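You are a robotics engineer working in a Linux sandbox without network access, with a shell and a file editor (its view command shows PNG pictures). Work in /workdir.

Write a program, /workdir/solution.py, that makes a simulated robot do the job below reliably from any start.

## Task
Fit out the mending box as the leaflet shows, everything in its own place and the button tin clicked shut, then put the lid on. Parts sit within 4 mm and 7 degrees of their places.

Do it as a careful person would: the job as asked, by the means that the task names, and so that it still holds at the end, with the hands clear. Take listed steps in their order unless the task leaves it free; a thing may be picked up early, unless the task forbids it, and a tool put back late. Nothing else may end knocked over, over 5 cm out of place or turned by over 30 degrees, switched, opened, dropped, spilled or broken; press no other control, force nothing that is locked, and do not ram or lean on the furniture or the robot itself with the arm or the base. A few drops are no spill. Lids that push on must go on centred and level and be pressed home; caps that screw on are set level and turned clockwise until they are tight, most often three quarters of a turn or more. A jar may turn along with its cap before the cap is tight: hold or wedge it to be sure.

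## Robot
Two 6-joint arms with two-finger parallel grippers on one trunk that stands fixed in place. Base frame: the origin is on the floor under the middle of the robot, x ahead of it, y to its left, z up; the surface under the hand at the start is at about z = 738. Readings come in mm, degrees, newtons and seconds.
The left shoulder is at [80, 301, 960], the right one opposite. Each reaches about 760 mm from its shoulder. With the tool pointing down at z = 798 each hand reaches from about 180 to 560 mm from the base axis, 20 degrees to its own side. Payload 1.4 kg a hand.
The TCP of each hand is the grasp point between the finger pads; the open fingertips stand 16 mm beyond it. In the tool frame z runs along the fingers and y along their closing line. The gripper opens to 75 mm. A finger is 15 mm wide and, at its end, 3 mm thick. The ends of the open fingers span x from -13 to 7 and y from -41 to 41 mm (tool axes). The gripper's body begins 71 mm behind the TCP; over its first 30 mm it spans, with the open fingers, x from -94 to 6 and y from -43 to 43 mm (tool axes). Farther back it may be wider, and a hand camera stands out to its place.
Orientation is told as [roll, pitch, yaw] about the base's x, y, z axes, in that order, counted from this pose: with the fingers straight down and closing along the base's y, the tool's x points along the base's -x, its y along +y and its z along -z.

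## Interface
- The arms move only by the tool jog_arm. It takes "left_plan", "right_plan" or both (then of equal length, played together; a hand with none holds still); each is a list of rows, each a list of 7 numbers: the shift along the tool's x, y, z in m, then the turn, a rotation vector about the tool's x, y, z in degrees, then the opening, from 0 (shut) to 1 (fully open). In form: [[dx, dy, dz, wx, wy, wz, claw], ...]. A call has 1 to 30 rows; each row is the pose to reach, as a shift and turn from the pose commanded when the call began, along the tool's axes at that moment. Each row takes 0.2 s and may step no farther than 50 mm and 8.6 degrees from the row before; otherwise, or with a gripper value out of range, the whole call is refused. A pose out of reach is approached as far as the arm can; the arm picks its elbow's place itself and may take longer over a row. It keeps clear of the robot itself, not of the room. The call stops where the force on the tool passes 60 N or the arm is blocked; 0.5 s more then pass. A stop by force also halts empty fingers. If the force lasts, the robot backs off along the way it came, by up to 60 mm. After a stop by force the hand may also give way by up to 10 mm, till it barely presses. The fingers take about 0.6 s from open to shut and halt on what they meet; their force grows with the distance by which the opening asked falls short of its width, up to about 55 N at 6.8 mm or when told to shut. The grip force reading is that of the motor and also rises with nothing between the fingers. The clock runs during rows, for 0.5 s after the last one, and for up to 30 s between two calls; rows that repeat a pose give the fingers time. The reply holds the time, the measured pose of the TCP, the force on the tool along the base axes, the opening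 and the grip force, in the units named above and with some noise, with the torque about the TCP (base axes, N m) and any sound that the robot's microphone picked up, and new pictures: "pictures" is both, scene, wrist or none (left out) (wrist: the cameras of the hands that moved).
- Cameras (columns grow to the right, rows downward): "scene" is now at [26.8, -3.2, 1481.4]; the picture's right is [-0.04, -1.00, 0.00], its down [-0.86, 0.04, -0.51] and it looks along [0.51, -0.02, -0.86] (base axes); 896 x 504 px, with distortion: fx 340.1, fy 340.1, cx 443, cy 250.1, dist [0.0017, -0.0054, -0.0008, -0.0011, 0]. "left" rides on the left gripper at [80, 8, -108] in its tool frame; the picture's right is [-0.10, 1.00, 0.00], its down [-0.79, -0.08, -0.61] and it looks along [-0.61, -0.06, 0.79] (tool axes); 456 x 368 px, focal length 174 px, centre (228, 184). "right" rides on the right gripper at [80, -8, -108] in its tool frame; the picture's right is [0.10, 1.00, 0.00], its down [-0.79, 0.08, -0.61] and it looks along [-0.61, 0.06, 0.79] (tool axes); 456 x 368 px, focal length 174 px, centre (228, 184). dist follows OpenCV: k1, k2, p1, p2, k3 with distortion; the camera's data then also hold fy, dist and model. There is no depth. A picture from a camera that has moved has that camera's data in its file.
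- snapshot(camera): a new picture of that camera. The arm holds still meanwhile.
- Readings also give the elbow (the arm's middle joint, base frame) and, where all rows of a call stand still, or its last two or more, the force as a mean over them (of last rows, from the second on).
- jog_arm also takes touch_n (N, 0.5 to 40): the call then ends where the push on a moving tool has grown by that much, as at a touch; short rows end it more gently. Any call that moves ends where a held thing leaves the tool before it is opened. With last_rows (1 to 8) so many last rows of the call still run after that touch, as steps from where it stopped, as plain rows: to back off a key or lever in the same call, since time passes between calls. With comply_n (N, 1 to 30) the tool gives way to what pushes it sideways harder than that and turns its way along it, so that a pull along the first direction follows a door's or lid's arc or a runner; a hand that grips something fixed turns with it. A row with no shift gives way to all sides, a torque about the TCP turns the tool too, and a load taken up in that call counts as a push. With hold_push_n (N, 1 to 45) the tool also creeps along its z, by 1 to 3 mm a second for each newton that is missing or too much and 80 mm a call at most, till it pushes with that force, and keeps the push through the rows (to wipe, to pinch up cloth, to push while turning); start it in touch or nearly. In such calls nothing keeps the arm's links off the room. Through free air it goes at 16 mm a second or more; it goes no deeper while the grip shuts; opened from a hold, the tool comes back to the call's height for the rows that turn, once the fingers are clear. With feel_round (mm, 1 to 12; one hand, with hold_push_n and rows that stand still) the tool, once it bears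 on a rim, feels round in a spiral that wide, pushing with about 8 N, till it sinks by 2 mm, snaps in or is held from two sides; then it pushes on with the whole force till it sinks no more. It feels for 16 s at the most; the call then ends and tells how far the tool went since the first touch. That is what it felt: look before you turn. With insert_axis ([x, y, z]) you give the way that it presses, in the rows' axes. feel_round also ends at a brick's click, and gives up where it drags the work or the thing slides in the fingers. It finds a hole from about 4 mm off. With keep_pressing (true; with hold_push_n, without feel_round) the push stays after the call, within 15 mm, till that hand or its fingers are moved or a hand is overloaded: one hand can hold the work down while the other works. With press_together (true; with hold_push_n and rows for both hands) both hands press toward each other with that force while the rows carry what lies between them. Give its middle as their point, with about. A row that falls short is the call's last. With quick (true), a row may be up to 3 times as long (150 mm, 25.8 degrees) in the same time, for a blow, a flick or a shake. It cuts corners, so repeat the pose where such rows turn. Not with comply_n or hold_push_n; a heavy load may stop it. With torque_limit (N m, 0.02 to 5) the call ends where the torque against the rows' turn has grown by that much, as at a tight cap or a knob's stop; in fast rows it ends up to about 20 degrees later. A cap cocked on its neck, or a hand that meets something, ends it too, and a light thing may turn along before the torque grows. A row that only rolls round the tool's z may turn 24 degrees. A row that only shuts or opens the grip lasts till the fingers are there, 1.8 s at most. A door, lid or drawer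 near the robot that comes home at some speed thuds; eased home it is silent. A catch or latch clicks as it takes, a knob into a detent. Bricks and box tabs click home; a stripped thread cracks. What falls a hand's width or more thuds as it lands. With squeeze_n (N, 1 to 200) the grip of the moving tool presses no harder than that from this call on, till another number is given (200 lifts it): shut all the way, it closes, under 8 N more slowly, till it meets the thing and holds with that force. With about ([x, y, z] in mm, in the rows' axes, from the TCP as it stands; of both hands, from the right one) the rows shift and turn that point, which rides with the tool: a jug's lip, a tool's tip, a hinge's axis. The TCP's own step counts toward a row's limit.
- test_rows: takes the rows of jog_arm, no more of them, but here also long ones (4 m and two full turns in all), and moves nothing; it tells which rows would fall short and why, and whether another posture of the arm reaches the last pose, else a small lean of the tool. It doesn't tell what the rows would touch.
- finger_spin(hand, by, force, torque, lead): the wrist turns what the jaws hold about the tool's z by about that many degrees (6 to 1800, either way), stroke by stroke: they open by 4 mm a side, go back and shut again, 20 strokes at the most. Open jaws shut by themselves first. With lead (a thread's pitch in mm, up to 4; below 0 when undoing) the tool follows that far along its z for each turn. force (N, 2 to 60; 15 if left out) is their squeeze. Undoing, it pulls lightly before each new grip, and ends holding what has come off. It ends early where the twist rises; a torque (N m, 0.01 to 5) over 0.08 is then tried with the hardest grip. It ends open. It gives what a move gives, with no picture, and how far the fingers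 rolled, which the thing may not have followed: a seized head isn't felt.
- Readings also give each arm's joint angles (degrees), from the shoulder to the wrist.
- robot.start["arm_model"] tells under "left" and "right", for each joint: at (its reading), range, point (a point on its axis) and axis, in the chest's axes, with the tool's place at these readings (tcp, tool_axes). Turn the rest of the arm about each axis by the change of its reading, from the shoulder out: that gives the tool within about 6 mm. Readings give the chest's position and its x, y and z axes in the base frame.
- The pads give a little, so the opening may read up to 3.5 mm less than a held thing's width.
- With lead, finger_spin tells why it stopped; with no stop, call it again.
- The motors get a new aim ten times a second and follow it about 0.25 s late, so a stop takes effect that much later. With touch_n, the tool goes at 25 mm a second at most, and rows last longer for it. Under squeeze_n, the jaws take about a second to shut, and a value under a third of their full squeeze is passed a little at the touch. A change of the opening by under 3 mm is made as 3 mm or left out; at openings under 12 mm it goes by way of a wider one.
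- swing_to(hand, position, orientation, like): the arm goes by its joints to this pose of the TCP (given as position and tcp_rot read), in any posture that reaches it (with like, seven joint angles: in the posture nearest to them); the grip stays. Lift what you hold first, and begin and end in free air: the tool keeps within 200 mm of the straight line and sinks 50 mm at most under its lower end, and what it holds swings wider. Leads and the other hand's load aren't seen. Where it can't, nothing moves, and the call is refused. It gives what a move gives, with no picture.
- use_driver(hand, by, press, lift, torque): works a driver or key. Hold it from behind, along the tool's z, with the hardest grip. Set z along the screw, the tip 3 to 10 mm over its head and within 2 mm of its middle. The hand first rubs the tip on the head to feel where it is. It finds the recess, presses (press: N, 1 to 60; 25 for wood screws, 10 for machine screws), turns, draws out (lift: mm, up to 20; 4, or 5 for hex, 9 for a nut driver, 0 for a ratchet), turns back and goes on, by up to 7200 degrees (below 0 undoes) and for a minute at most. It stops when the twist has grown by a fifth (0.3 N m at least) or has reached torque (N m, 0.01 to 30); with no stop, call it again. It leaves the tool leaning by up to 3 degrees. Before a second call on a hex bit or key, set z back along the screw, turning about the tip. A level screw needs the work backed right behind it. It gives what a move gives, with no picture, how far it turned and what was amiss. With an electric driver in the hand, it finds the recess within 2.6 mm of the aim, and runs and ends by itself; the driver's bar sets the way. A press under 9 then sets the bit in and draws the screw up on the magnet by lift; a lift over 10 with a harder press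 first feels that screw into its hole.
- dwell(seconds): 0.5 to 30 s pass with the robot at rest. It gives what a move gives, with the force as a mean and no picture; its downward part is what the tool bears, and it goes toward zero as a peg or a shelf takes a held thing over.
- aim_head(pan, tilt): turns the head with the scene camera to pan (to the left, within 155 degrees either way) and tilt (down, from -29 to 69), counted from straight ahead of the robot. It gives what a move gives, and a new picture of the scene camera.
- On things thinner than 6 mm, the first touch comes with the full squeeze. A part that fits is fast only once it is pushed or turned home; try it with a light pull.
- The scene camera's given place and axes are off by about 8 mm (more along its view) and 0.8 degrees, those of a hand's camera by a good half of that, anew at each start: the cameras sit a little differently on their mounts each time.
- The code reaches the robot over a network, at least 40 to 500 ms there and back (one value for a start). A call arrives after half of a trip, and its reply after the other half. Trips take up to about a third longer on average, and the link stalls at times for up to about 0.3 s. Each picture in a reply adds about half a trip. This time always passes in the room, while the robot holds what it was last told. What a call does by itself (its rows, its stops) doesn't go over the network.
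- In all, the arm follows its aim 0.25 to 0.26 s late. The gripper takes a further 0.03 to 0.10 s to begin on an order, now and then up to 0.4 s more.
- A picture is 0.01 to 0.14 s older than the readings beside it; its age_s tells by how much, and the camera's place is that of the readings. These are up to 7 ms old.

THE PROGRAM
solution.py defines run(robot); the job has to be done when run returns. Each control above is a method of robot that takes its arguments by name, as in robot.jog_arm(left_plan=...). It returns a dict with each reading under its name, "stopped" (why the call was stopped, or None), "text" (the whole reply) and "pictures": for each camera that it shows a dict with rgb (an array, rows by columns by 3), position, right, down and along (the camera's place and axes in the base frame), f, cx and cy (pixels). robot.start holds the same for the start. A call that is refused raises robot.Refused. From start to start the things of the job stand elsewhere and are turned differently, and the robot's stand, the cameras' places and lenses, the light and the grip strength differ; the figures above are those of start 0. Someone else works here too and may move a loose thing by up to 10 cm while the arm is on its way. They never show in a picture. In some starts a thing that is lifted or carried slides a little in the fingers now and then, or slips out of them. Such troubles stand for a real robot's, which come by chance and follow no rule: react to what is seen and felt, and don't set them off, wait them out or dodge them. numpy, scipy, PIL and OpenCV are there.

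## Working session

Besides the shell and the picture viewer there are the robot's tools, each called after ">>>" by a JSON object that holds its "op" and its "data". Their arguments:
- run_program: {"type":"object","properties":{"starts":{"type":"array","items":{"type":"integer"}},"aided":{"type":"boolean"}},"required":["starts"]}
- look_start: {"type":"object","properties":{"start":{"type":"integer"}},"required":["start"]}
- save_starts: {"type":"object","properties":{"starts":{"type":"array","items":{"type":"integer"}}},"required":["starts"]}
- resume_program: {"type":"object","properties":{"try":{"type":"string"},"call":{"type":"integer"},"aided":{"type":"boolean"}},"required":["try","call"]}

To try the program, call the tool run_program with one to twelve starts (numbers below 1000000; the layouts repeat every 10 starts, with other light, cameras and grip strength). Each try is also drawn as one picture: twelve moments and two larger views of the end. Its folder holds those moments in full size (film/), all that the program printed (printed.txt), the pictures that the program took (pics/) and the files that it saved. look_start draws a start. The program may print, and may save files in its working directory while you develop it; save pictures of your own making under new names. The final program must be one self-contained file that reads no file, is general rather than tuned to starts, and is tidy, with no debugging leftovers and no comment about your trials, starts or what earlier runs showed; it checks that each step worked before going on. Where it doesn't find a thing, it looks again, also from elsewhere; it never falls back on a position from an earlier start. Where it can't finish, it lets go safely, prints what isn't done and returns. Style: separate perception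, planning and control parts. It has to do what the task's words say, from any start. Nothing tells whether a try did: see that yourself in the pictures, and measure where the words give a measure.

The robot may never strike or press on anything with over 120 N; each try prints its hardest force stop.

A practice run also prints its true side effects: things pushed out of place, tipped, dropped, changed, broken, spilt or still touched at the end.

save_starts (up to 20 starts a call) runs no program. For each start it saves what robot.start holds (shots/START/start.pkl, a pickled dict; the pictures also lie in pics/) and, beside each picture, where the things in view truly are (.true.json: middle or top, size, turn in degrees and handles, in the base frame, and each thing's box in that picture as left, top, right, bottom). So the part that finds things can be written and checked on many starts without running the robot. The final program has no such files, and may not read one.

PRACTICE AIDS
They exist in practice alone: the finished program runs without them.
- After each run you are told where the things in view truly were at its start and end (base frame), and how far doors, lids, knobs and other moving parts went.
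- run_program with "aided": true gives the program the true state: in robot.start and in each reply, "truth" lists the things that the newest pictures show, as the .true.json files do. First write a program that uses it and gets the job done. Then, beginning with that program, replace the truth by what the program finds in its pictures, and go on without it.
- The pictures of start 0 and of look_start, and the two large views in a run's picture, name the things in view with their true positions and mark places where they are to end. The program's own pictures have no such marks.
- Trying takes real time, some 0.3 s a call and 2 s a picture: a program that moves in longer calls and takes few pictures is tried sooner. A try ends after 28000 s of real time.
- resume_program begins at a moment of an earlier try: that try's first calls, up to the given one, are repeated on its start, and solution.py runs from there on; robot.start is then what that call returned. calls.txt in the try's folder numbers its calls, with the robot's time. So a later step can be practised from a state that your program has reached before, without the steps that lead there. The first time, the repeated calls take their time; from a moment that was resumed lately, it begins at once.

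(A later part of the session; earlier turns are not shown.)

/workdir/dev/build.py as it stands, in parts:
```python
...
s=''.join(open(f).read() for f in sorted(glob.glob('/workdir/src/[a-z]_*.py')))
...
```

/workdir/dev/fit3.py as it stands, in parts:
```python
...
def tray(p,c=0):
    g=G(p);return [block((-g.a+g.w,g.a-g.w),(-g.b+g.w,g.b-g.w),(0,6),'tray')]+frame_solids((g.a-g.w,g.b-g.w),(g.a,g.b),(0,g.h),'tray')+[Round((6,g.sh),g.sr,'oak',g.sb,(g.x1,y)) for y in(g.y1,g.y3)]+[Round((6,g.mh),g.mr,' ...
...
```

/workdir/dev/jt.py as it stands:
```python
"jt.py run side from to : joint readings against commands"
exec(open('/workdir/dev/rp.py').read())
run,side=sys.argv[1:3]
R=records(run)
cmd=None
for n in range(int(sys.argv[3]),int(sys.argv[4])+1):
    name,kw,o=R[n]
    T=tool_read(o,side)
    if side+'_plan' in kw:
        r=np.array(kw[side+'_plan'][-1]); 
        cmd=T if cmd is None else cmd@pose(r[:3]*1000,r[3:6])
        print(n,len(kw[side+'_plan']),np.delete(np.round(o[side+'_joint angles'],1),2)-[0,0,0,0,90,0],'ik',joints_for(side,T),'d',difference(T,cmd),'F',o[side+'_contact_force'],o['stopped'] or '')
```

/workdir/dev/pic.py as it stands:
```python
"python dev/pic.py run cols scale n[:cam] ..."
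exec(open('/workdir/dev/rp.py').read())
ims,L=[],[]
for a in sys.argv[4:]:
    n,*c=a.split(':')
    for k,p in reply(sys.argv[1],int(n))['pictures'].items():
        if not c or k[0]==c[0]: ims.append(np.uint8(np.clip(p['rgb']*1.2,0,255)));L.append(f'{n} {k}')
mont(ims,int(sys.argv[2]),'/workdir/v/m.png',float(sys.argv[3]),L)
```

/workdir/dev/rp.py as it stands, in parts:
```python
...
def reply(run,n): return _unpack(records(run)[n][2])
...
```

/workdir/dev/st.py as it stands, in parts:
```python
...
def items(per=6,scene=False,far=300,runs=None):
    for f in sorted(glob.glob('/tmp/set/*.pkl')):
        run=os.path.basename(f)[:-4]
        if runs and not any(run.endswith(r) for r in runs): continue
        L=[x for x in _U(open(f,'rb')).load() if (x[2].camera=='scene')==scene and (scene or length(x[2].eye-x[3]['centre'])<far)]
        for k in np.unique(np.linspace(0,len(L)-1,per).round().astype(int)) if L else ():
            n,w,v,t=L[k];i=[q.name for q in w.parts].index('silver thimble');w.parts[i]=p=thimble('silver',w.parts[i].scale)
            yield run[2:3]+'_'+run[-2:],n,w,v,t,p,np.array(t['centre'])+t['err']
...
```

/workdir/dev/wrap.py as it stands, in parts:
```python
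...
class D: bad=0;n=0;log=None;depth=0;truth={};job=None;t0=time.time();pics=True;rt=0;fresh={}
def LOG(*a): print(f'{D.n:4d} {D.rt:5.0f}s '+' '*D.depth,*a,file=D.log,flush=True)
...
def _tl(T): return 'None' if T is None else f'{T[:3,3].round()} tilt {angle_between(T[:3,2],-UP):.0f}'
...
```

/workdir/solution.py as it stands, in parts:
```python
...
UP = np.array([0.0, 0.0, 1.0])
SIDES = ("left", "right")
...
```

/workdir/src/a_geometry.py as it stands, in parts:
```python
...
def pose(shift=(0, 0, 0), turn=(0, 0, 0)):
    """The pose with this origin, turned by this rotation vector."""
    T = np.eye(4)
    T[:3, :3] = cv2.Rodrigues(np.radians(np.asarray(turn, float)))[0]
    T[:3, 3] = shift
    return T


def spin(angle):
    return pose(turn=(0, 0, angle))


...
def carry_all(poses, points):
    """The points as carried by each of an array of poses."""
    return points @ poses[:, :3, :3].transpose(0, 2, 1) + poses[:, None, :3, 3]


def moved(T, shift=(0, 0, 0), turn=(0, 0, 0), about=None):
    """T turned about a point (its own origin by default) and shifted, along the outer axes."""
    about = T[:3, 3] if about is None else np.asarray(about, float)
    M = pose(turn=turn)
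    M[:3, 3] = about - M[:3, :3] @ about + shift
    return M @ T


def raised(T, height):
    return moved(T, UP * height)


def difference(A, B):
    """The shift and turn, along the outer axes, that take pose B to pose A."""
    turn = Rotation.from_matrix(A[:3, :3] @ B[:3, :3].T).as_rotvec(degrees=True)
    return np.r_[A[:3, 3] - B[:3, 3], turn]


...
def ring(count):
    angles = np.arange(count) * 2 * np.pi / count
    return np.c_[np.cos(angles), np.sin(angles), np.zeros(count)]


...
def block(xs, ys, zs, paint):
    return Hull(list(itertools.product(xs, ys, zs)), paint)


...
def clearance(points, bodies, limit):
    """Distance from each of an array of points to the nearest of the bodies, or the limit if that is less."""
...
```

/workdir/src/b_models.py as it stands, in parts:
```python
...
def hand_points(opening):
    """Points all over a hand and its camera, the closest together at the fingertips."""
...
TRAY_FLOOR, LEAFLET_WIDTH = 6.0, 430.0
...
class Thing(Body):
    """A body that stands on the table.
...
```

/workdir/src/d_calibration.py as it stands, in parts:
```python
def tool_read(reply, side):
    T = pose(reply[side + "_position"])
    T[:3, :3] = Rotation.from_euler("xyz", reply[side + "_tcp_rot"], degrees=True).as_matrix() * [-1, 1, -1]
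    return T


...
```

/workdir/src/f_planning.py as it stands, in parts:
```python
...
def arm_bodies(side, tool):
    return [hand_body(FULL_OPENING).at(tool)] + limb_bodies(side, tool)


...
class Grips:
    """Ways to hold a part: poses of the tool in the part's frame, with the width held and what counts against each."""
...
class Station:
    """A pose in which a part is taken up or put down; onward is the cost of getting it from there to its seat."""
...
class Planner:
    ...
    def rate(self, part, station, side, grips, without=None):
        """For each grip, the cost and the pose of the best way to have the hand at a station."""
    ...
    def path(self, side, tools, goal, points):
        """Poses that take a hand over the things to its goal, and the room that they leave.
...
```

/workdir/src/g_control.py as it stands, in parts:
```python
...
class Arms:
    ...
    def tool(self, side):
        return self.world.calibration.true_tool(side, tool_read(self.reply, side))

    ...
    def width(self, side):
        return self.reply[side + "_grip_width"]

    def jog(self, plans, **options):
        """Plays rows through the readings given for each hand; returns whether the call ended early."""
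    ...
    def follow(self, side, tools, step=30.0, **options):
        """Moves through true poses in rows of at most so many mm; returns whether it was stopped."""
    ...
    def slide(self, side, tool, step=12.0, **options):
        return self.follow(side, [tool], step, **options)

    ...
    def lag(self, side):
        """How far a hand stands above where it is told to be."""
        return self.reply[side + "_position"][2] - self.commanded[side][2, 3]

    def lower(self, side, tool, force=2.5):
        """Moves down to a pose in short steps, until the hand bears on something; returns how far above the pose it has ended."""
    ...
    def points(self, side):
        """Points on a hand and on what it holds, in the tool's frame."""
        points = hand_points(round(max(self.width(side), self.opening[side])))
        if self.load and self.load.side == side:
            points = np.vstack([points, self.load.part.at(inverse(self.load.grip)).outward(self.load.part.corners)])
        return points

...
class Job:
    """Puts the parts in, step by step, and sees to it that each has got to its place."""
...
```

```bash
cd /workdir && sed -n 200,326p src/b_models.py; grep -n "^def clearance" -A16 src/a_geometry.py; grep -n "def distance" -A14 src/a_geometry.py | tail -18
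```

```text
    return [Round((low[0], high[0]), (low[1], high[1]), paint) for low, high in zip(profile, profile[1:])]


class Thing(Body):
    """A body that stands on the table.

    rests are the tilts about its x at which it stays put, the usual one first. It looks the same in
    so many turns about its z, and upside down if it is reversible.
    """

    def __init__(self, name, solids, scale=1.0, paint=None, rests=(0,), turns=1, reversible=False):
        super().__init__(name, solids, None, scale, paint)
        self.rests, self.turns, self.reversible = [pose(turn=(tilt, 0, 0)) for tilt in rests], turns, reversible
        self.flip = moved(np.eye(4), turn=(180, 0, 0), about=self.middle * scale)
        self.symmetries = np.array([way @ spin(360 * k / turns) for way in (np.eye(4), self.flip)[:1 + reversible] for k in range(turns)])
        self.grain = float(np.clip(np.ptp(self.corners, axis=0).min() / 10, self.reach / 55, 10).clip(1.3))
        self.certainty = 0.0

    def standing(self, T, place):
        """The pose, turned like T, in which it stands on a place."""
        body = self.at(T)
        return moved(T, np.subtract(place, [*body.centre[:2], body.foot]))

    def likest(self, T, other):
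        """Of the poses that look like T, the one turned most like another."""
        poses = T @ self.symmetries
        return poses[np.einsum("nij,ij->n", poses[:, :3, :3], other[:3, :3]).argmax()]

    def gap(self, T, other):
        """How far its middle is shifted, and how far it is turned, between two poses."""
        turn = difference(self.likest(T, other), other)[3:]
        turn = np.cross(turn, other[:3, 2]) if self.turns == ROUND else turn
        return length(self.at(T).centre - self.at(other).centre), length(turn)

    def ways_to_rest(self, step):
        """Its different resting orientations, at most so many degrees apart."""
        ways = []
        for rest, angle in itertools.product(self.rests, np.linspace(0, 360, 4 * int(np.ceil(90 / step)), endpoint=False)):
            T = spin(angle) @ rest
            if not ways or np.einsum("nij,mij->nm", (T @ self.symmetries)[:, :3, :3], np.array(ways)[:, :3, :3]).max() < 1 + 2 * np.cos(np.radians(step / 2)):
                ways.append(T)
        return ways


class Part(Thing):
    """A thing that belongs in the box.

    seat is its pose in the box and mouth the height above that at which it enters its holder.
    Each pinch is a point to grip it at, the direction in which the fingers close and its width there.
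    notch is the x of a notch that makes its ends differ. A lid is pushed on, and may have to click.
    What swivels can turn any way in the fingers.
    """

    def __init__(self, name, solids, scale, seat, mouth, pinches, squeeze=22, notch=None, lid=False, clicks=False, swivels=False, **looks):
        super().__init__(name, solids, scale, **looks)
        self.notch, self.lid, self.clicks, self.swivels = notch, lid, clicks, swivels
        self.last_seen, self.origins, self.examined, self.letdowns = None, [], [], []
        self.seat, self.mouth, self.squeeze = moved(seat, seat[:3, 3] * (scale - 1)), mouth * scale, squeeze
        self.pinches = [(np.multiply(point, scale), np.array(closing, float), width * scale) for point, closing, width in pinches]
        self.seated, self.failures, self.trouble = False, 0, "its turn did not come"

    def forget(self):
        self.last_seen = self.last_seen if self.T is None else self.centre
        self.T, self.certainty, self.seated = None, 0.0, False


def round_part(name, solids, scale, place, mouth, heights, width, long=0, level=FLOOR, slantwise=(), **more):
    """A part that is pinched across at some heights, end to end if it is told how long it is, or slantwise as told."""
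    pinches = [((0, 0, height), (0, 1, 0), width) for height in heights] + [((0, 0, long / 2), UP, long)] * (long > 0)
    return Part(name, solids, scale, pose((*place, level)), mouth, [*pinches, *slantwise], turns=ROUND, **more)


def divider(name, solids, scale, seat, offsets, **more):
    pinches = [((x, 0, 30), (0, 1, 0), 4) for x in offsets]
    return Part(name, solids, scale, seat, LIP - FLOOR, pinches, squeeze=55, **more)


def reel(colour, scale):
    solids = [Round((4.3, 47.7), 12.2, colour), Round((0, 4.3), 12.9, "beech", 4.4), Round((47.7, 52), 12.9, "beech", 4.4),
              Round((0.3, 51.7), 4.4, "hole")]
    return round_part(colour + " reel", solids, scale, SPINDLES[colour], 35, (43, 34, 26), 26, 52, rests=(0, 90), reversible=True, squeeze=40)


def needle_case(colour, scale):
    solids = [Round((0, 45.6), 7.6, colour)] + lathe([(45.6, 8.2), (59.2, 8.2), (63, 6.3)], "cap")
    return round_part(colour + " needle case", solids, scale, SOCKETS[colour], 17, (50, 40, 30), 16, 63, rests=(0, 90))


def thimble(metal, scale):
    solids = [Round((0, 1.6), 9.8, metal, 7.45), Round((0.3, 1.6), 7.45, "dull " + metal)] + lathe([(1.6, 9.4), (20.1, 7.7), (22, 4.5)], metal)
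    return round_part(metal + " thimble", solids, scale, PEGS[metal], 20, (10, 13), 18.5, 22, level=38.8,
                      slantwise=[((0, -1, 10), unit((0, 1, 1)), 26.6)], rests=(0, 94, 180), squeeze=16)


def tape_measure(scale):
    rim = carry(spin(7.5), ring(24))
    rim *= 25.5 / (np.abs(rim) ** 3.5).sum(1, keepdims=True) ** (1 / 3.5)
    solids = [Hull(np.vstack([rim - UP * 9.1, rim + UP * 9.1]), "pink"), Round((-9.3, 9.3), 11.1, "cap")]
    pinches = [((0, 11, 0), (0, 0, 1), 18), ((0, 4, 0), (1, 0, 0), 50), ((0, 0, 2), (1, 0, 0), 50)]
    return Part("tape measure", solids, scale, pose((*TAPE_FRAME, FLOOR + 25.2), (90, 0, 0)), 11.5, pinches,
                rests=(90, 0), turns=4, reversible=True, squeeze=18)


def leaflet_steps(scale):
    """The parts, step by step as the leaflet has them put in."""
    tin = [Round((0, 43.8), 22.5, "tin", 19.4), Round((1, 45.5), 19.4, "buttons")]
    cushion = [Dome(17.3, 27.2, 26.25, 26.7, "crimson"), Round((0, 17.3), 25.2, "beech")]
    mushroom = [Dome(47.1, 47.1, 21.1, 16, "orange"), Round((42.6, 47.1), (20.6, 21.1), "orange"), Round((0, 42.6), 9.1, "beech")]
    return [
        [divider("long divider", divider_solids(134.3, SHORT_SLOTS, (21, 42), (0, 21)), scale,
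                 pose((0, LONG_SLOT, FLOOR)), (0, 22, 70, 100), turns=2)],
        [divider(f"short divider {k + 1}", divider_solids(84.3, [LONG_SLOT], (0, 21), (21, 42)), scale,
                 pose((x, 0, FLOOR), (0, 0, 90)), (-8, -35, 46, -60, 62), notch=LONG_SLOT)
         for k, x in enumerate(SHORT_SLOTS)],
        [reel(colour, scale) for colour in SPINDLES],
        [needle_case(colour, scale) for colour in SOCKETS] + [thimble(metal, scale) for metal in PEGS],
        [round_part("button tin", tin, scale, TIN_RING, 8, (34, 38), 44.5, rests=(0, 90), squeeze=16),
         round_part("pin cushion", cushion, scale, CUSHION_RING, 8, (27, 30), 52, rests=(0, 90), squeeze=16)],
        [round_part("tin lid", lathe([(0, 26.15), (11.2, 26), (12.6, 23)], "silver"), scale, TIN_RING, 11, (6, 8), 52,
                    level=FLOOR + 37, squeeze=16, lid=True, clicks=True)],
        [round_part("darning mushroom", mushroom, scale, MUSHROOM_SOCKET, 19.5, (47,), 42, rests=(0, 75), squeeze=40, swivels=True), tape_measure(scale)],
        [Part("box lid", lid_solids(), scale, pose((0, 0, SHOULDER)), LIP - SHOULDER,
              [((x, 0, 57), (0, 1, 0), 13.4) for x in (0, 12, 22)], squeeze=55, lid=True, turns=2)],
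    ]


PLATFORM = Body("platform", [block((-300, 152), (-400, 400), (840, 894), "hand"), Round((894, 1250), 25, "hand")], np.eye(4))
336:def clearance(points, bodies, limit):
337-    """Distance from each of an array of points to the nearest of the bodies, or the limit if that is less."""
338-    flat = np.asfortranarray(points.reshape(-1, 3))
339-    low, high, nearest = flat.min(0) - limit, flat.max(0) + limit, np.full(len(flat), float(limit))
340-    for body in bodies:
341-        if length(np.clip(body.centre, low, high) - body.centre) < body.reach * body.scale:
342-            nearest = np.minimum(nearest, body.distance(flat, limit))
343-    return nearest.reshape(points.shape[:-1])
240-        self.reach = np.linalg.norm(self.corners - self.middle, axis=1).max() + 0.5
241-        self.bounds = np.array([(s.corners.min(0), s.corners.max(0)) for s in solids])
--
275:    def distance(self, points, limit):
276-        """Distance from each point to the body, or the limit if that is less."""
277-        out, corners = np.full(len(points), float(limit)), self.outward(self.corners)
278-        near = within(points, corners.min(0) - limit, corners.max(0) + limit)
279-        if len(near):
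280-            local = np.asfortranarray(self.inward(points[near]))
281-            for solid, (low, high) in zip(self.solids, self.bounds):
282-                some = within(local, low - limit, high + limit)
283-                if len(some):
284-                    out[near[some]] = np.minimum(out[near[some]], solid.distance(local[some]) * self.scale)
285-        return out
286-
287-
288-def within(points, low, high):
289-    """Indices of the points between two corners."""
```

```bash
cd /workdir && cat dev/wrap.py | cut -c1-220; cat /tmp/x2.py; cat dev/build.py | cut -c1-200
```

```text
# ---------------- DEV WRAPPER ----------------
import os,sys,time,pickle,traceback,io
np.set_printoptions(suppress=True,linewidth=220,precision=1)
cv2.setNumThreads(1)
_G=globals()
class _P(pickle.Pickler):
    def persistent_id(s,o):
        if isinstance(o,type) and _G.get(o.__name__) is o and o.__module__==Body.__module__: return o.__name__
        if o is PLATFORM: return 'PLATFORM'
class _U(pickle.Unpickler):
    def persistent_load(s,n): return _G[n]
class D: bad=0;n=0;log=None;depth=0;truth={};job=None;t0=time.time();pics=True;rt=0;fresh={}
def LOG(*a): print(f'{D.n:4d} {D.rt:5.0f}s '+' '*D.depth,*a,file=D.log,flush=True)
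def _tn(n): return {'box lid':'mending box lid','box':'mending box'}.get(n,n.replace(' reel',' thread reel').rstrip(' 12'))
def _st(p):
    if p is None or p.T is None: return 'None'
    L=D.truth.get(_tn(p.name),[]);s=f'{p.centre.round(1)} tilt {angle_between(p.T[:3,2],UP):.0f} cert {p.certainty:.2f}'
    if L: s+=f" terr {min((p.centre-t['centre'] for t in L),key=length).round(1)}"+('' if D.fresh[_tn(p.name)]==D.n else '(old)')
    return s
def _pack(o):
    o=dict(o);o['pictures']={c:{**p,'rgb':cv2.imencode('.png',np.asarray(p['rgb']),[cv2.IMWRITE_PNG_COMPRESSION,1])[1]} for c,p in (o.get('pictures') or {}).items()};return o
def _unpack(o):
    o=dict(o);o['pictures']={c:{**p,'rgb':cv2.imdecode(p['rgb'],1)} for c,p in o['pictures'].items()};return o
def _seen(name,kw,o):
    D.n+=1;D.rt=o['t'];T={}
    for t in o.get('truth') or []: T.setdefault(t['name'],[]).append(t);D.fresh[t['name']]=D.n
    D.truth.update(T)
    sides=[c for c in SIDES if c+'_plan' in kw];c=sides[-1] if sides else 'left'
    extra=[l for l in o['text'].split('\n') if not l.startswith(('t:','left_','right_','chest','head','left joints allow','right joints allow','pictures','truth')) and 'pics/' not in l]
    LOG('.',name[:3],''.join(x[0] for x in sides),len(kw.get(c+'_plan',[])),{k:(np.round(v,2).tolist() if isinstance(v,list) else v) for k,v in kw.items() if '_plan' not in k} or '',o[c+'_position'],'F',o[c+'_contact_for
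class Rec:
    def __init__(s,r): s.r,s.start,s.Refused,s.f=r,r.start,r.Refused,open('rec.pkl','wb');pickle.dump((D.n,'start',{},_pack(r.start)),s.f)
    def __getattr__(s,name):
        def call(**kw):
            if os.path.exists('/workdir/STOP') or time.time()-D.t0>MAXT: raise KeyboardInterrupt
            o=getattr(s.r,name)(**kw);_seen(name,kw,o);pickle.dump((D.n,name,kw,_pack(o)),s.f);s.f.flush();return o
        return call
def _ov(tag,body,views,world):
    if not D.pics or body is None or body.T is None or not views: return
    ims=[]
    for v in views[-3:]:
        c=v.project(body.centre).clip(0,v.size);r=float(np.clip(1.5*body.reach*v.f/length(body.centre-v.eye),30,190));s=150/r
        M=np.array([[s,0,150-c[0]*s],[0,s,150-c[1]*s]]);im=cv2.warpAffine(np.clip(v.rgb*1.15,0,255).astype(np.uint8),M,(300,300),flags=cv2.INTER_CUBIC)
        w=body.outward(body.edges(v.eye)[0]);w=w[v.sees(w,[body]+world.fixed()+world.known(body)+v.hands,.3)]
        for p in v.project(w): cv2.circle(im,tuple(np.int32((M@[*p,1])*16).tolist()),10,(0,255,255),-1,cv2.LINE_AA,4)
        ims.append(im)
    im=np.hstack(ims)[...,::-1].copy();cv2.putText(im,f'{D.n} {tag} {body.name}',(3,14),0,.5,(0,255,255),1)
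    os.makedirs('ov',exist_ok=True);cv2.imwrite(f"ov/{D.n:04d}_{tag}_{body.name.replace(' ','_')}.jpg",im)
def _hook(cls,name,after=None,before=None):
    f=getattr(cls,name)
    def g(s,*a,**k):
        if before: before(s,*a,**k)
        t=time.process_time();D.depth+=1
        try: r=f(s,*a,**k)
        except Exception as e:
            if not hasattr(e,'told'):
                e.told=1;LOG('MISHAP',name,e);D.bad+=1
                if not isinstance(e,Mishap): traceback.print_exc(file=D.log)
            raise
        finally: D.depth-=1
        m=after and after(s,r,*a,**k)
        if m: LOG(name,m,f'[{time.process_time()-t:.1f}s]')
        return r
    setattr(cls,name,g)
def _tl(T): return 'None' if T is None else f'{T[:3,3].round()} tilt {angle_between(T[:3,2],-UP):.0f}'
def _ck(s,part):
    r=s.arms.robot;s.arms.robot=None
    if D.pics:
        with open(f'ck{D.n}.pkl','wb') as f: _P(f).dump((D.n,s,D.truth,D.fresh))
    s.arms.robot=r;LOG('ATTEMPT',part.name,part.failures,f'real {time.time()-D.t0:.0f} cpu {time.process_time():.0f}')
    if os.path.exists('/workdir/STOP') or os.path.exists('STOP') or (STOP_AT or '#') in part.name or D.bad>=MAXBAD: raise KeyboardInterrupt
exec(open('/workdir/dev/hooks.py').read())
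_run=run
def _load(path,robot):
    D.n,job,D.truth,D.fresh=_U(open(path,'rb')).load();job.arms.robot=robot;return job
def run(robot):
    D.log=open('log.txt','w');init=Job.__init__
    def keep(s,r):
        if RESUME: s.__dict__.update(_load(RESUME,r).__dict__);s.arms.reply=r.start;Job.get_bearings=lambda s:None;refresh(s)
        else: init(s,r)
        D.job=s
    Job.__init__=keep
    Job.finish=(lambda f:lambda s:(f(s) if sum(not p.seated for p in s.world.parts)<8 else None))(Job.finish)
    try: _run(Rec(robot))
    except KeyboardInterrupt: print('stopped')
    except Exception: traceback.print_exc(file=D.log);print(traceback.format_exc()[-500:])
    LOG('END',[p.name for p in D.job.world.parts if not p.seated],f'real {time.time()-D.t0:.0f} cpu {time.process_time():.0f}')
def refresh(job):
    "take new models into a checkpoint"
    for p,q in zip(job.world.parts,sum(leaflet_steps(job.world.box.scale),[])):
        p.__dict__.update({k:v for k,v in q.__dict__.items() if k not in('T','certainty','seated','failures','last_seen','letdowns','origins') or not hasattr(p,k)})
    job.planner.grips={}
    c=job.world.calibration
    c.stray=getattr(c,'stray',{})
_fo=Job.fit_out
def _exp(s):
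    s.world.furniture=s.world.furniture[:2];p={p.name:p for p in s.world.parts}[PART];p.failures=0
    while not p.seated: s.attempt(p)
    raise KeyboardInterrupt
Job.fit_out=_exp
PART='black reel'
"build.py final | build.py [stop=NAME] [resume=runs/x/ckN.pkl]"
import sys,glob,os
s=''.join(open(f).read() for f in sorted(glob.glob('/workdir/src/[a-z]_*.py')))
a=dict(x.split('=',1) for x in sys.argv[1:] if '=' in x)
if 'final' not in sys.argv:
    s=s.replace('import copy\n',"import os;os.environ['OMP_NUM_THREADS']=os.environ['OPENBLAS_NUM_THREADS']='1';import copy\n",1)
    s+=f"\nMAXT={a.get('maxt',5000)};MAXBAD={a.get('bad',4)};STOP_AT={a.get('stop')!r};RESUME={a.get('resume') and os.path.abspath(a['resume'])!r}\n"+open('/workdir/dev/wrap.py').read().replace("exec(
    if 'extra' in a: s+='\n'+open(a['extra']).read()
compile(s,'solution.py','exec');open('/workdir/solution.py','w').write(s);print(len(s.split('\n')),'lines')
```

```bash
cd /workdir && cat > /tmp/x3.py <<'E'
def _exp(s):
    a,w=s.arms,s.world;side='right';D.n=843
    a.commanded={c:tool_read(a.reply,c) for c in SIDES};a.opening[side]=0
    lid=w.parts[-1];tray=w.trays[1];T0=a.tool(side)
    def rep(tag,pic=False):
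        a.jog({side:[a.commanded[side]]*3},**({'pictures':'wrist'} if pic else {}))
        LOG('EXP',tag,a.reply[side+'_contact_force'],a.reply.get(side+'_mean force'),a.reply[side+'_torque'],'dz %.1f'%(a.tool(side)[2,3]-T0[2,3]),'lag %.1f'%a.lag(side),[l for l in a.reply['text'].split('\n') if 'heard' in l])
    mode=open('/tmp/mode').read().split()
    free=lid.T[:3,1]*np.sign((tray.centre-lid.centre)@lid.T[:3,1]);edge=lid.T[:3,3]+free*97;axis=np.cross(UP,free)
    rep('base',True)
    if 'lift' in mode:
        for h in (5,10,15,20,25): a.slide(side,raised(T0,h));rep(f'lift {h}',h==25)
        for k in range(2):
            a.follow(side,[moved(raised(T0,25),turn=t) for t in np.tile(2*ring(5),(4,1))]+[raised(T0,25)]);rep('rock')
        a.jog({side:[raised(a.commanded[side],h) for h in (30,0,30,0,30,0,0)]});rep('shake')
        a.slide(side,raised(T0,2),5.);rep('down')
    if 'pry' in mode:
        for ang in (3,6,9,12,16,20):
            P=moved(T0,turn=axis*ang,about=edge);a.slide(side,raised(P,3));rep(f'pry {ang}')
        for h in (8,14,20,28,40): a.slide(side,raised(P,h));rep(f'lift {h}',h==40)
    raise KeyboardInterrupt
Job.fit_out=_exp
E
echo "lift pry" > /tmp/mode; python dev/build.py resume=runs/032_start35/ck817.pkl extra=/tmp/x3.py
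```

```text
2901 lines
```

>>> {"op": "resume_program", "data": {"try": "032_start35", "call": 843, "aided": true}}

```text
start 35: the program ran to its end; ended at 1820 s after 41 calls; force stops 0; side effects: mb lid is still touched; picture: runs/033_start35/film.png
truly, at the start (base frame, mm): mending box middle [478.0, -118.0, 773.0], turned -102.0 degrees; long divider middle [380.0, -354.0, 771.0], turned -14.0 degrees; short divider middle [351.0, -292.0, 771.0], turned -14.0 degrees; short divider middle [427.0, -338.0, 771.0], turned -14.0 degrees; mending box lid middle [355.0, -458.0, 783.0], turned -14.0 degrees; white thread reel middle [532.0, 83.0, 776.0], turned -102.0 degrees; yellow thread reel middle [456.0, 127.0, 776.0], turned 60.0 degrees; red thread reel middle [604.0, 205.0, 776.0], turned 143.0 degrees; green thread reel middle [560.0, 218.0, 776.0], turned -102.0 degrees; blue thread reel middle [632.0, 49.0, 776.0], turned 6.0 degrees; black thread reel middle [801.0, 194.0, 770.0], turned 161.0 degrees; gold thimble middle [387.0, 263.0, 758.0], turned 93.0 degrees; silver thimble middle [392.0, 90.0, 761.0], turned -119.0 degrees; green needle case middle [469.0, 167.0, 782.0], turned -102.0 degrees; purple needle case middle [494.0, 333.0, 782.0], turned -163.0 degrees; pin cushion middle [574.0, 286.0, 777.0], turned -102.0 degrees
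truly, at the end (base frame, mm): mending box middle [479.0, -119.0, 773.0], turned -102.0 degrees; long divider middle [499.0, -123.0, 775.0], turned 78.0 degrees; short divider middle [488.0, -73.0, 775.0], turned -12.0 degrees; short divider middle [469.0, -164.0, 775.0], turned -12.0 degrees; mending box lid middle [353.0, -431.0, 843.0], turned -13.0 degrees; white thread reel middle [556.0, -18.0, 780.0], turned -91.0 degrees; yellow thread reel middle [547.0, -60.0, 780.0], turned 63.0 degrees; red thread reel middle [536.0, -109.0, 780.0], turned 140.0 degrees; green thread reel middle [528.0, -151.0, 780.0], turned -137.0 degrees; blue thread reel middle [518.0, -199.0, 780.0], turned 108.0 degrees; black thread reel middle [509.0, -242.0, 780.0], turned 104.0 degrees; gold thimble middle [499.0, -7.0, 795.0], turned -122.0 degrees; silver thimble middle [490.0, -47.0, 795.0], turned 132.0 degrees; green needle case middle [480.0, -98.0, 786.0], turned -136.0 degrees; purple needle case middle [472.0, -138.0, 786.0], turned -145.0 degrees; pin cushion middle [446.0, -17.0, 781.0], turned -151.0 degrees
stopped
```

```bash
cd /workdir; grep -E "EXP|Error|Trace" runs/033*/log.txt
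```

```text
 844  1763s  EXP base [0.0, -0.1, 0.4] [-0.62, 0.29, 2.06] [0.05, 0.03, -0.04] dz -0.3 lag 0.1 []
 846  1765s  EXP lift 5 [-0.6, 0.4, -11.0] [-0.35, -0.06, -11.25] [-0.18, -0.14, -0.04] dz 1.7 lag -3.8 []
 848  1768s  EXP lift 10 [0.5, 0.0, -12.7] [-0.18, 0.14, -12.63] [-0.19, 0.05, 0.02] dz 4.6 lag -5.3 []
 850  1770s  EXP lift 15 [1.0, 0.0, -12.9] [0.73, -0.55, -12.85] [-0.24, -0.06, -0.03] dz 10.2 lag -4.5 []
 852  1772s  EXP lift 20 [0.7, -0.6, -12.2] [0.35, 0.06, -12.78] [-0.26, 0.02, -0.01] dz 15.2 lag -4.5 []
 854  1775s  EXP lift 25 [0.4, -0.3, -12.5] [0.13, 0.04, -12.76] [-0.24, 0.02, -0.01] dz 19.8 lag -4.9 []
 856  1781s  EXP rock [-1.0, 0.4, -12.8] [-0.9, 0.15, -11.81] [-0.26, 0.0, -0.02] dz 19.6 lag -5.1 []
 858  1787s  EXP rock [-0.6, 0.6, -11.2] [-0.97, 0.43, -12.02] [-0.22, 0.15, 0.01] dz 20.6 lag -4.1 []
 860  1791s  EXP shake [-0.3, 1.2, -12.9] [-0.04, 0.31, -12.14] [-0.26, -0.03, -0.05] dz 21.9 lag -2.2 []
 862  1794s  EXP down [-0.2, -0.3, -8.5] [-0.43, -0.42, -6.58] [-0.04, 0.18, 0.0] dz 1.0 lag -1.2 []
 864  1796s  EXP pry 3 [0.3, -1.1, -9.2] [-0.02, -0.87, -9.25] [0.25, -0.14, 0.05] dz 4.5 lag -3.4 []
 866  1799s  EXP pry 6 [-1.2, -0.7, -6.8] [-0.99, -0.65, -7.58] [0.59, -0.05, 0.03] dz 9.3 lag -3.0 []
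 868  1801s  EXP pry 9 [0.1, -1.5, -5.7] [0.71, -1.15, -6.11] [0.77, -0.21, 0.05] dz 14.0 lag -3.4 []
 870  1803s  EXP pry 12 [-0.8, -1.4, -4.5] [0.35, -1.89, -4.82] [1.0, -0.28, -0.02] dz 17.8 lag -4.1 []
 872  1806s  EXP pry 16 [1.8, -2.0, -1.8] [-0.29, -2.24, -2.84] [1.35, 0.05, -0.05] dz 22.7 lag -4.8 []
 874  1808s  EXP pry 20 [-0.4, -3.2, -1.9] [-1.35, -3.62, -1.27] [1.34, -0.13, 0.04] dz 28.7 lag -4.0 []
 876  1810s  EXP lift 8 [-0.5, -2.6, -4.0] [-0.09, -3.01, -2.66] [1.26, -0.18, -0.01] dz 31.7 lag -5.9 []
 878  1813s  EXP lift 14 [1.0, -1.8, -3.8] [0.17, -1.66, -4.44] [1.15, -0.02, -0.02] dz 36.8 lag -7.2 []
 880  1815s  EXP lift 20 [1.0, -2.3, -4.8] [0.27, -1.39, -5.62] [1.03, -0.15, -0.08] dz 41.5 lag -7.7 []
 882  1818s  EXP lift 28 [-0.8, -0.7, -11.7] [-0.25, -0.46, -11.21] [0.15, -0.06, 0.0] dz 50.5 lag -7.2 []
 884  1820s  EXP lift 40 [0.2, -0.5, -12.5] [0.22, -0.22, -12.64] [-0.08, 0.02, 0.0] dz 62.6 lag -7.0 []
```

```bash
cd /workdir && python dev/jt.py 033_start35 right 860 884 | awk 'NR%2==1' | cut -c1-50,95-; python - <<'E'
exec(open('/workdir/dev/rp.py').read())
for n in (844,854,884):
    o=reply('033_start35',n);print(n,o['right_tcp_rot'],[{k:v for k,v in t.items() if k in('centre','yaw','tilt','size','turn')} for t in o['truth'] if t['name']=='mending box lid'])
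E
ls runs/033_start35/film; python dev/pic.py 033_start35 3 1.1 844 854 884
```

```text
860 3 [-27.3  19.5 116.8  32.4  -2.4 -17.8] ik [-20. 0. 0. 0.] F [-0.3, 1.2, -12.9] 
862 3 [-27.5  22.5 118.2  27.7  -2.9 -17.7] ik [-20.3  1.1  0.5 -0.3  0.1] F [-0.2, -0.3, -8.5] 
864 3 [-25.6  21.5 118.9  27.8  -0.9 -16. ] ik [-24.5 -1.2  1.9 -0.5 -0.3] F [0.3, -1.1, -9.2] 
866 3 [-23.5  20.1 119.5  28.3   1.5 -14.2] ik [-27.3 -0.7  2.9 -0.6 -0.6] F [-1.2, -0.7, -6.8] 
868 3 [-21.5  19.2 119.7  28.7   3.8 -12.8] ik [-29.7 -1.1  3.9 -1.  -0.6] F [0.1, -1.5, -5.7] 
870 3 [-19.2  18.5 119.9  28.7   7.1 -11.1] ik [-10.3 -1.7  4.1 -1.3 -0.7] F [-0.8, -1.4, -4.5] 
872 3 [-16.2  17.9 119.9  29.   11.1  -9.1] ik [-11.2 -2.4  4.6 -1.7 -0.7] F [1.8, -2.0, -1.8] 
874 3 [-13.2  17.6 119.4  29.8  15.6  -7.6] ik [-19.9 -1.5  4.5 -2.1 -0.5] F [-0.4, -3.2, -1.9] 
876 3 [-13.1  17.2 119.1  30.7  15.6  -7.3] ik [-11.1 -3.4  4.6 -1.9 -0.6] F [-0.5, -2.6, -4.0] 
878 3 [-13.1  16.9 118.2  32.4  15.3  -7.2] ik [-12.3 -4.7  5.  -1.5 -0.7] F [1.0, -1.8, -3.8] 
880 3 [-13.1  16.2 117.8  33.7  15.2  -7.2] ik [-12.3 -5.2  5.1 -1.4 -0.7] F [1.0, -2.3, -4.8] 
882 3 [-13.   15.4 116.8  35.8  16.3  -7.6] ik [-10.  -4.7  4.1 -0.8 -0.5] F [-0.8, -0.7, -11.7] 
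884 3 [-12.8  14.4 115.3  38.7  16.9  -7.6] ik [-19.1 -4.5  3.6 -0.4 -0.5] F [0.2, -0.5, -12.5] 
844 [-0.7, -12.5, -9.9] [{'centre': [353.0, -459.0, 783.0], 'size': [298.0, 195.0, 67.0], 'yaw': -14.0, 'tilt': 0}]
854 [-1.2, -11.1, -9.6] [{'centre': [345.0, -459.0, 801.0], 'size': [298.0, 195.0, 67.0], 'yaw': -13.0, 'tilt': 1}]
884 [-18.3, -9.4, -5.5] [{'centre': [353.0, -431.0, 843.0], 'size': [298.0, 195.0, 67.0], 'yaw': -13.0, 'tilt': 16}]
00_0s.png
01_70s.png
02_127s.png
03_214s.png
04_307s.png
05_434s.png
06_660s.png
07_906s.png
08_1128s.png
09_1319s.png
10_1622s.png
11_1820s.png
```

```bash
cd /workdir && python - <<'E'
import cv2,numpy as np
a=cv2.imread('v/m.png');b=cv2.imread('runs/033_start35/film/11_1820s.png');print(a.shape,b.shape)
b=cv2.resize(b,(a.shape[1],b.shape[0]*a.shape[1]//b.shape[1]))
cv2.imwrite('v/m2.png',np.vstack([a,b]))
E
```

```text
(405, 1506, 3) (400, 640, 3)
```

View /workdir/v/m2.png

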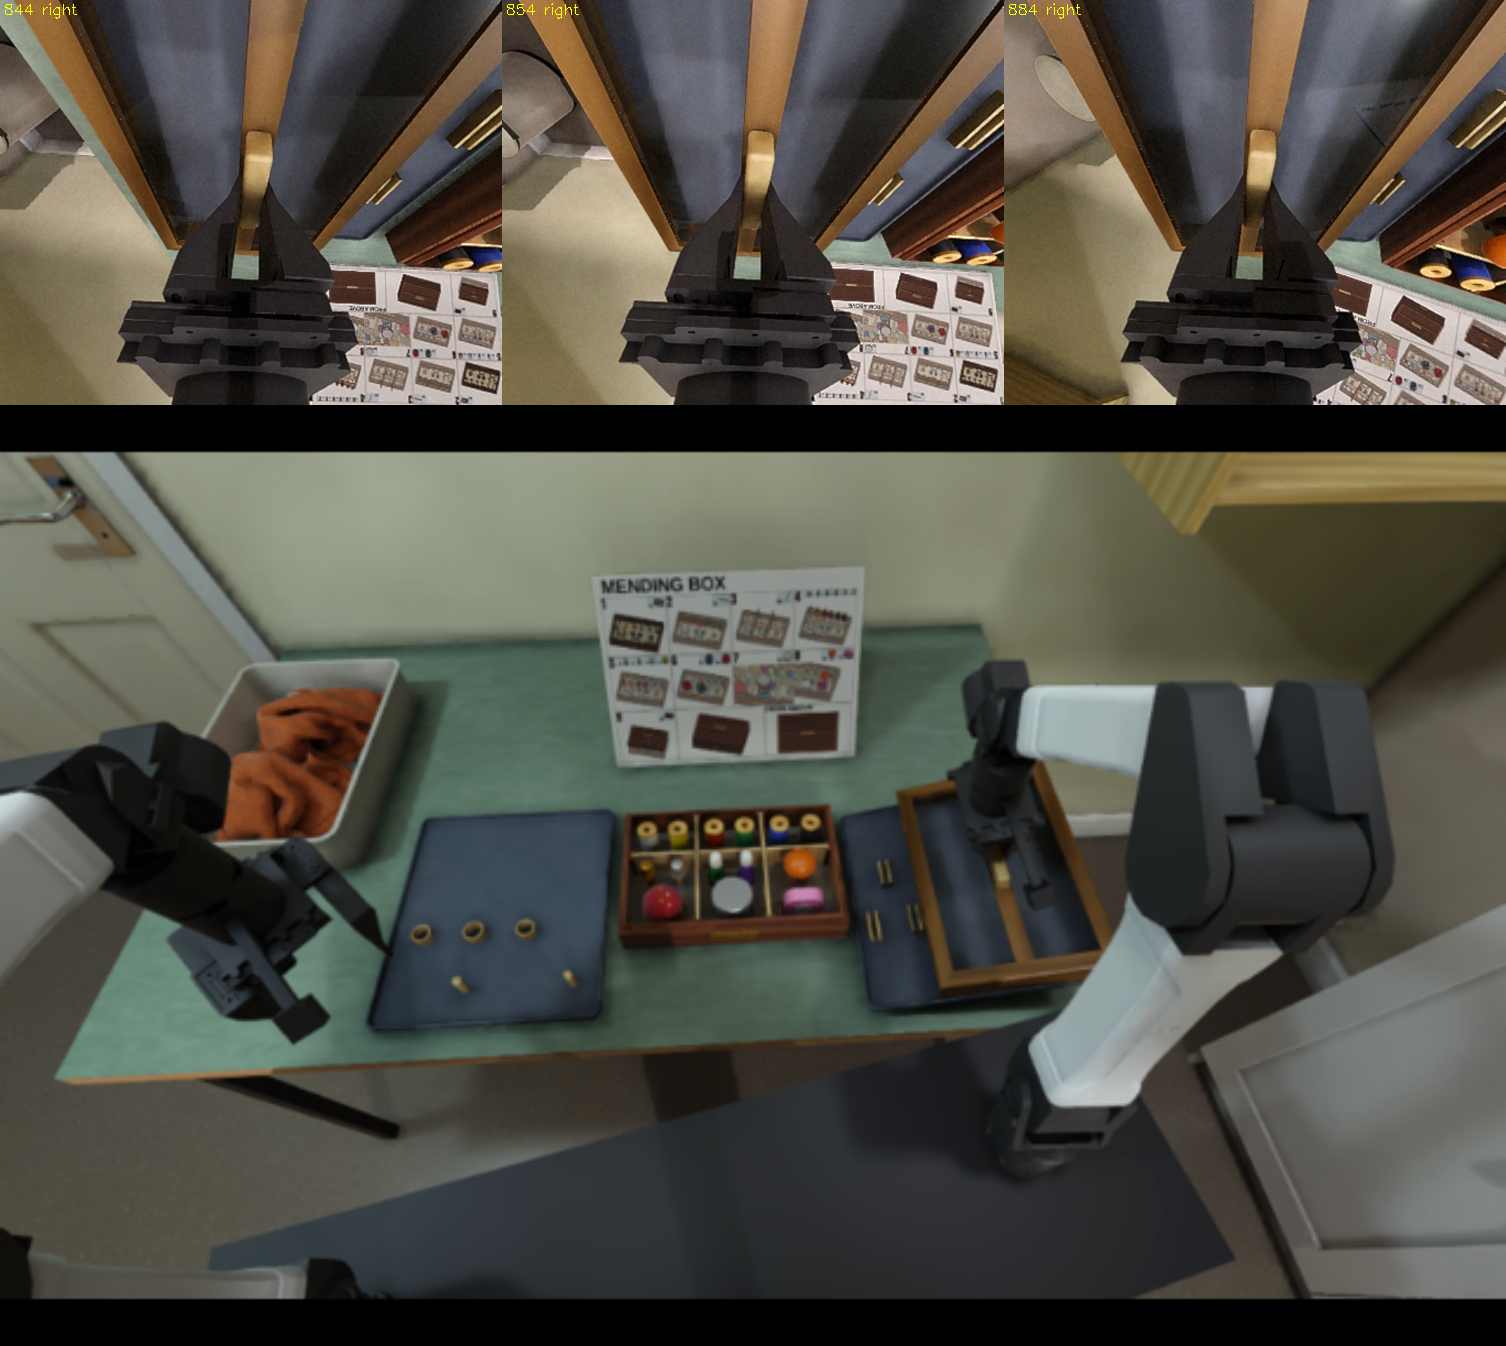

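```bash
cd /workdir && cat > /tmp/x3.py <<'E'
def _exp(s):
    a,w,pl=s.arms,s.world,s.planner;side='right';D.n=843
    a.commanded={c:tool_read(a.reply,c) for c in SIDES};a.opening[side]=0
    lid=w.parts[-1];tray=w.trays[1];T0=a.tool(side)
    def rep(tag,pic=False):
        a.jog({side:[a.commanded[side]]*3},**({'pictures':'both'} if pic else {}))
        LOG('EXP',tag,a.reply.get(side+'_mean force'),a.reply[side+'_torque'],'w',a.width(side),'dz %.1f'%(a.tool(side)[2,3]-T0[2,3]),'lag %.1f'%a.lag(side),'rot',difference(a.tool(side),T0)[3:],'L',a.reply['left_contact_force'],a.reply['left_position'],a.reply['stopped'],[l for l in a.reply['text'].split('\n') if 'heard' in l])
    mode=open('/tmp/mode').read().split()
    free=lid.T[:3,1]*np.sign((tray.centre-lid.centre)@lid.T[:3,1]);edge=lid.T[:3,3]+free*97;axis=np.cross(UP,free)
    along=lid.T[:3,0]*np.sign(lid.T[0,0]);spot=edge+free*float(mode[0])+along*float(mode[1]);spot[2]=w.table+TRAY_FLOOR
    fingers = Grips((spin(turn) @ pose(turn=(0, 180 + tilt, 0)) @ pose((-1, 0, -17)), 0, 0) for tilt in range(-50, 51, 5) for turn in range(0, 360, 15))
    dummy=Thing('x',[block((0,1),(0,1),(0,1),'tray')])
    costs,tools=pl.rate(dummy,Station(pose(spot)),'left',fingers)
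    room=clearance(carry_all(tools,hand_points(0)),arm_bodies(side,T0),60).min(1)
    k=(costs+(45-room).clip(0)).argmin();tool=tools[k];LOG('EXP',costs[k],room[k],_tl(tool))
    a.opening['left']=0
    poses,r=pl.path('left',a.tools(),raised(tool,40),a.points('left'));LOG('EXP path',r)
    a.follow('left',poses[1:]);a.lower('left',raised(tool,-15))
    a.jog({'left':[a.commanded['left']]*15},hold_push_n=45,insert_axis=(-tool[2,:3]).tolist(),keep_pressing=True)
    rep('base',True)
    for h in (4,8,12,16,20,24,28,32,36): a.slide(side,raised(T0,h));rep(f'lift {h}',h==36)
    raise KeyboardInterrupt
Job.fit_out=_exp
E
echo "18 -55" > /tmp/mode; python dev/build.py resume=runs/032_start35/ck817.pkl extra=/tmp/x3.py
```

```text
2902 lines
```

>>> {"op": "resume_program", "data": {"try": "032_start35", "call": 843, "aided": true}}

```text
start 35: the program ran to its end; ended at 1826 s after 55 calls; force stops 0; side effects: mb lid is still touched; picture: runs/034_start35/film.png
truly, at the start (base frame, mm): mending box middle [478.0, -118.0, 773.0], turned -102.0 degrees; long divider middle [380.0, -354.0, 771.0], turned -14.0 degrees; short divider middle [351.0, -292.0, 771.0], turned -14.0 degrees; short divider middle [427.0, -338.0, 771.0], turned -14.0 degrees; mending box lid middle [355.0, -458.0, 783.0], turned -14.0 degrees; white thread reel middle [532.0, 83.0, 776.0], turned -102.0 degrees; yellow thread reel middle [456.0, 127.0, 776.0], turned 60.0 degrees; red thread reel middle [604.0, 205.0, 776.0], turned 143.0 degrees; green thread reel middle [560.0, 218.0, 776.0], turned -102.0 degrees; blue thread reel middle [632.0, 49.0, 776.0], turned 6.0 degrees; black thread reel middle [801.0, 194.0, 770.0], turned 161.0 degrees; gold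 thimble middle [387.0, 263.0, 758.0], turned 93.0 degrees; silver thimble middle [392.0, 90.0, 761.0], turned -119.0 degrees; green needle case middle [469.0, 167.0, 782.0], turned -102.0 degrees; purple needle case middle [494.0, 333.0, 782.0], turned -163.0 degrees; pin cushion middle [574.0, 286.0, 777.0], turned -102.0 degrees
truly, at the end (base frame, mm): mending box middle [479.0, -119.0, 773.0], turned -102.0 degrees; long divider middle [499.0, -123.0, 775.0], turned 78.0 degrees; short divider middle [488.0, -73.0, 775.0], turned -12.0 degrees; short divider middle [470.0, -164.0, 775.0], turned -12.0 degrees; mending box lid middle [348.0, -459.0, 811.0], turned -13.0 degrees; white thread reel middle [556.0, -18.0, 780.0], turned -91.0 degrees; yellow thread reel middle [546.0, -60.0, 780.0], turned 63.0 degrees; red thread reel middle [536.0, -109.0, 780.0], turned 140.0 degrees; green thread reel middle [528.0, -151.0, 780.0], turned -137.0 degrees; blue thread reel middle [518.0, -199.0, 780.0], turned 108.0 degrees; black thread reel middle [509.0, -242.0, 780.0], turned 104.0 degrees; gold thimble middle [499.0, -7.0, 795.0], turned -122.0 degrees; silver thimble middle [489.0, -47.0, 795.0], turned 132.0 degrees; green needle case middle [480.0, -98.0, 786.0], turned -136.0 degrees; purple needle case middle [472.0, -139.0, 786.0], turned -145.0 degrees; pin cushion middle [445.0, -17.0, 781.0], turned -151.0 degrees
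stopped
```

```bash
cd /workdir; grep -E "EXP|Error|Trace" runs/034*/log.txt
```

```text
 843     0s  EXP inf 17.019365445987034 [ 322. -336.  759.] tilt 50
 843     0s  EXP path -32.96708591900727
 880  1805s  EXP base [-0.12, 0.34, 2.79] [0.18, 0.27, -0.04] w 14.4 dz -0.4 lag 0.0 rot [0.1 0.6 0. ] L [18.8, 3.4, 13.4] [302.9, -226.7, 877.7] stopped in row 1 (left hand): the arm was blocked (hand on the robot's body); the commanded pose is now the measured one []
 882  1807s  EXP lift 4 [-0.77, 0.12, -8.84] [0.0, 0.08, 0.08] w 14.4 dz 1.0 lag -3.4 rot [-0.   0.9 -0.1] L [19.4, 4.0, 13.2] [302.9, -230.1, 870.5] None []
 884  1810s  EXP lift 8 [0.66, -0.34, -11.49] [-0.23, 0.04, 0.02] w 14.4 dz 2.2 lag -5.7 rot [-0.   1.3 -0.2] L [19.3, 3.6, 12.6] [302.9, -230.1, 870.5] None []
 886  1812s  EXP lift 12 [-0.09, 0.05, -12.68] [-0.25, 0.07, -0.01] w 14.1 dz 5.6 lag -6.1 rot [-0.2  1.6 -0. ] L [19.5, 4.2, 12.6] [302.9, -230.1, 870.5] None []
 888  1814s  EXP lift 16 [0.17, -0.13, -12.87] [-0.22, 0.07, 0.01] w 14.1 dz 9.1 lag -6.6 rot [-0.2  1.7  0.1] L [19.9, 3.8, 11.6] [302.9, -230.1, 870.5] None []
 890  1817s  EXP lift 20 [0.83, -0.21, -12.72] [-0.23, 0.04, -0.04] w 14.1 dz 13.0 lag -6.7 rot [-0.2  1.6  0.1] L [20.3, 2.5, 13.2] [302.9, -230.1, 870.5] None []
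 892  1819s  EXP lift 24 [0.38, -0.15, -12.58] [-0.26, 0.06, -0.02] w 14.1 dz 18.0 lag -5.7 rot [-0.2  1.6  0. ] L [19.9, 3.1, 12.3] [302.9, -230.1, 870.4] None []
 894  1822s  EXP lift 28 [0.18, -0.09, -12.77] [-0.25, 0.05, -0.02] w 14.1 dz 21.4 lag -6.3 rot [-0.2  1.6  0. ] L [19.9, 3.1, 11.0] [302.9, -230.1, 870.4] None []
 896  1824s  EXP lift 32 [-0.35, 0.13, -12.79] [-0.26, 0.08, 0.01] w 14.1 dz 26.1 lag -5.6 rot [-0.2  1.6  0. ] L [20.4, 4.0, 11.5] [302.9, -230.1, 870.4] None []
 898  1826s  EXP lift 36 [-0.09, 0.18, -12.63] [-0.26, 0.08, -0.03] w 14.1 dz 29.8 lag -5.9 rot [-0.2  1.7 -0.1] L [20.1, 4.3, 11.6] [302.9, -230.1, 870.4] None []
```

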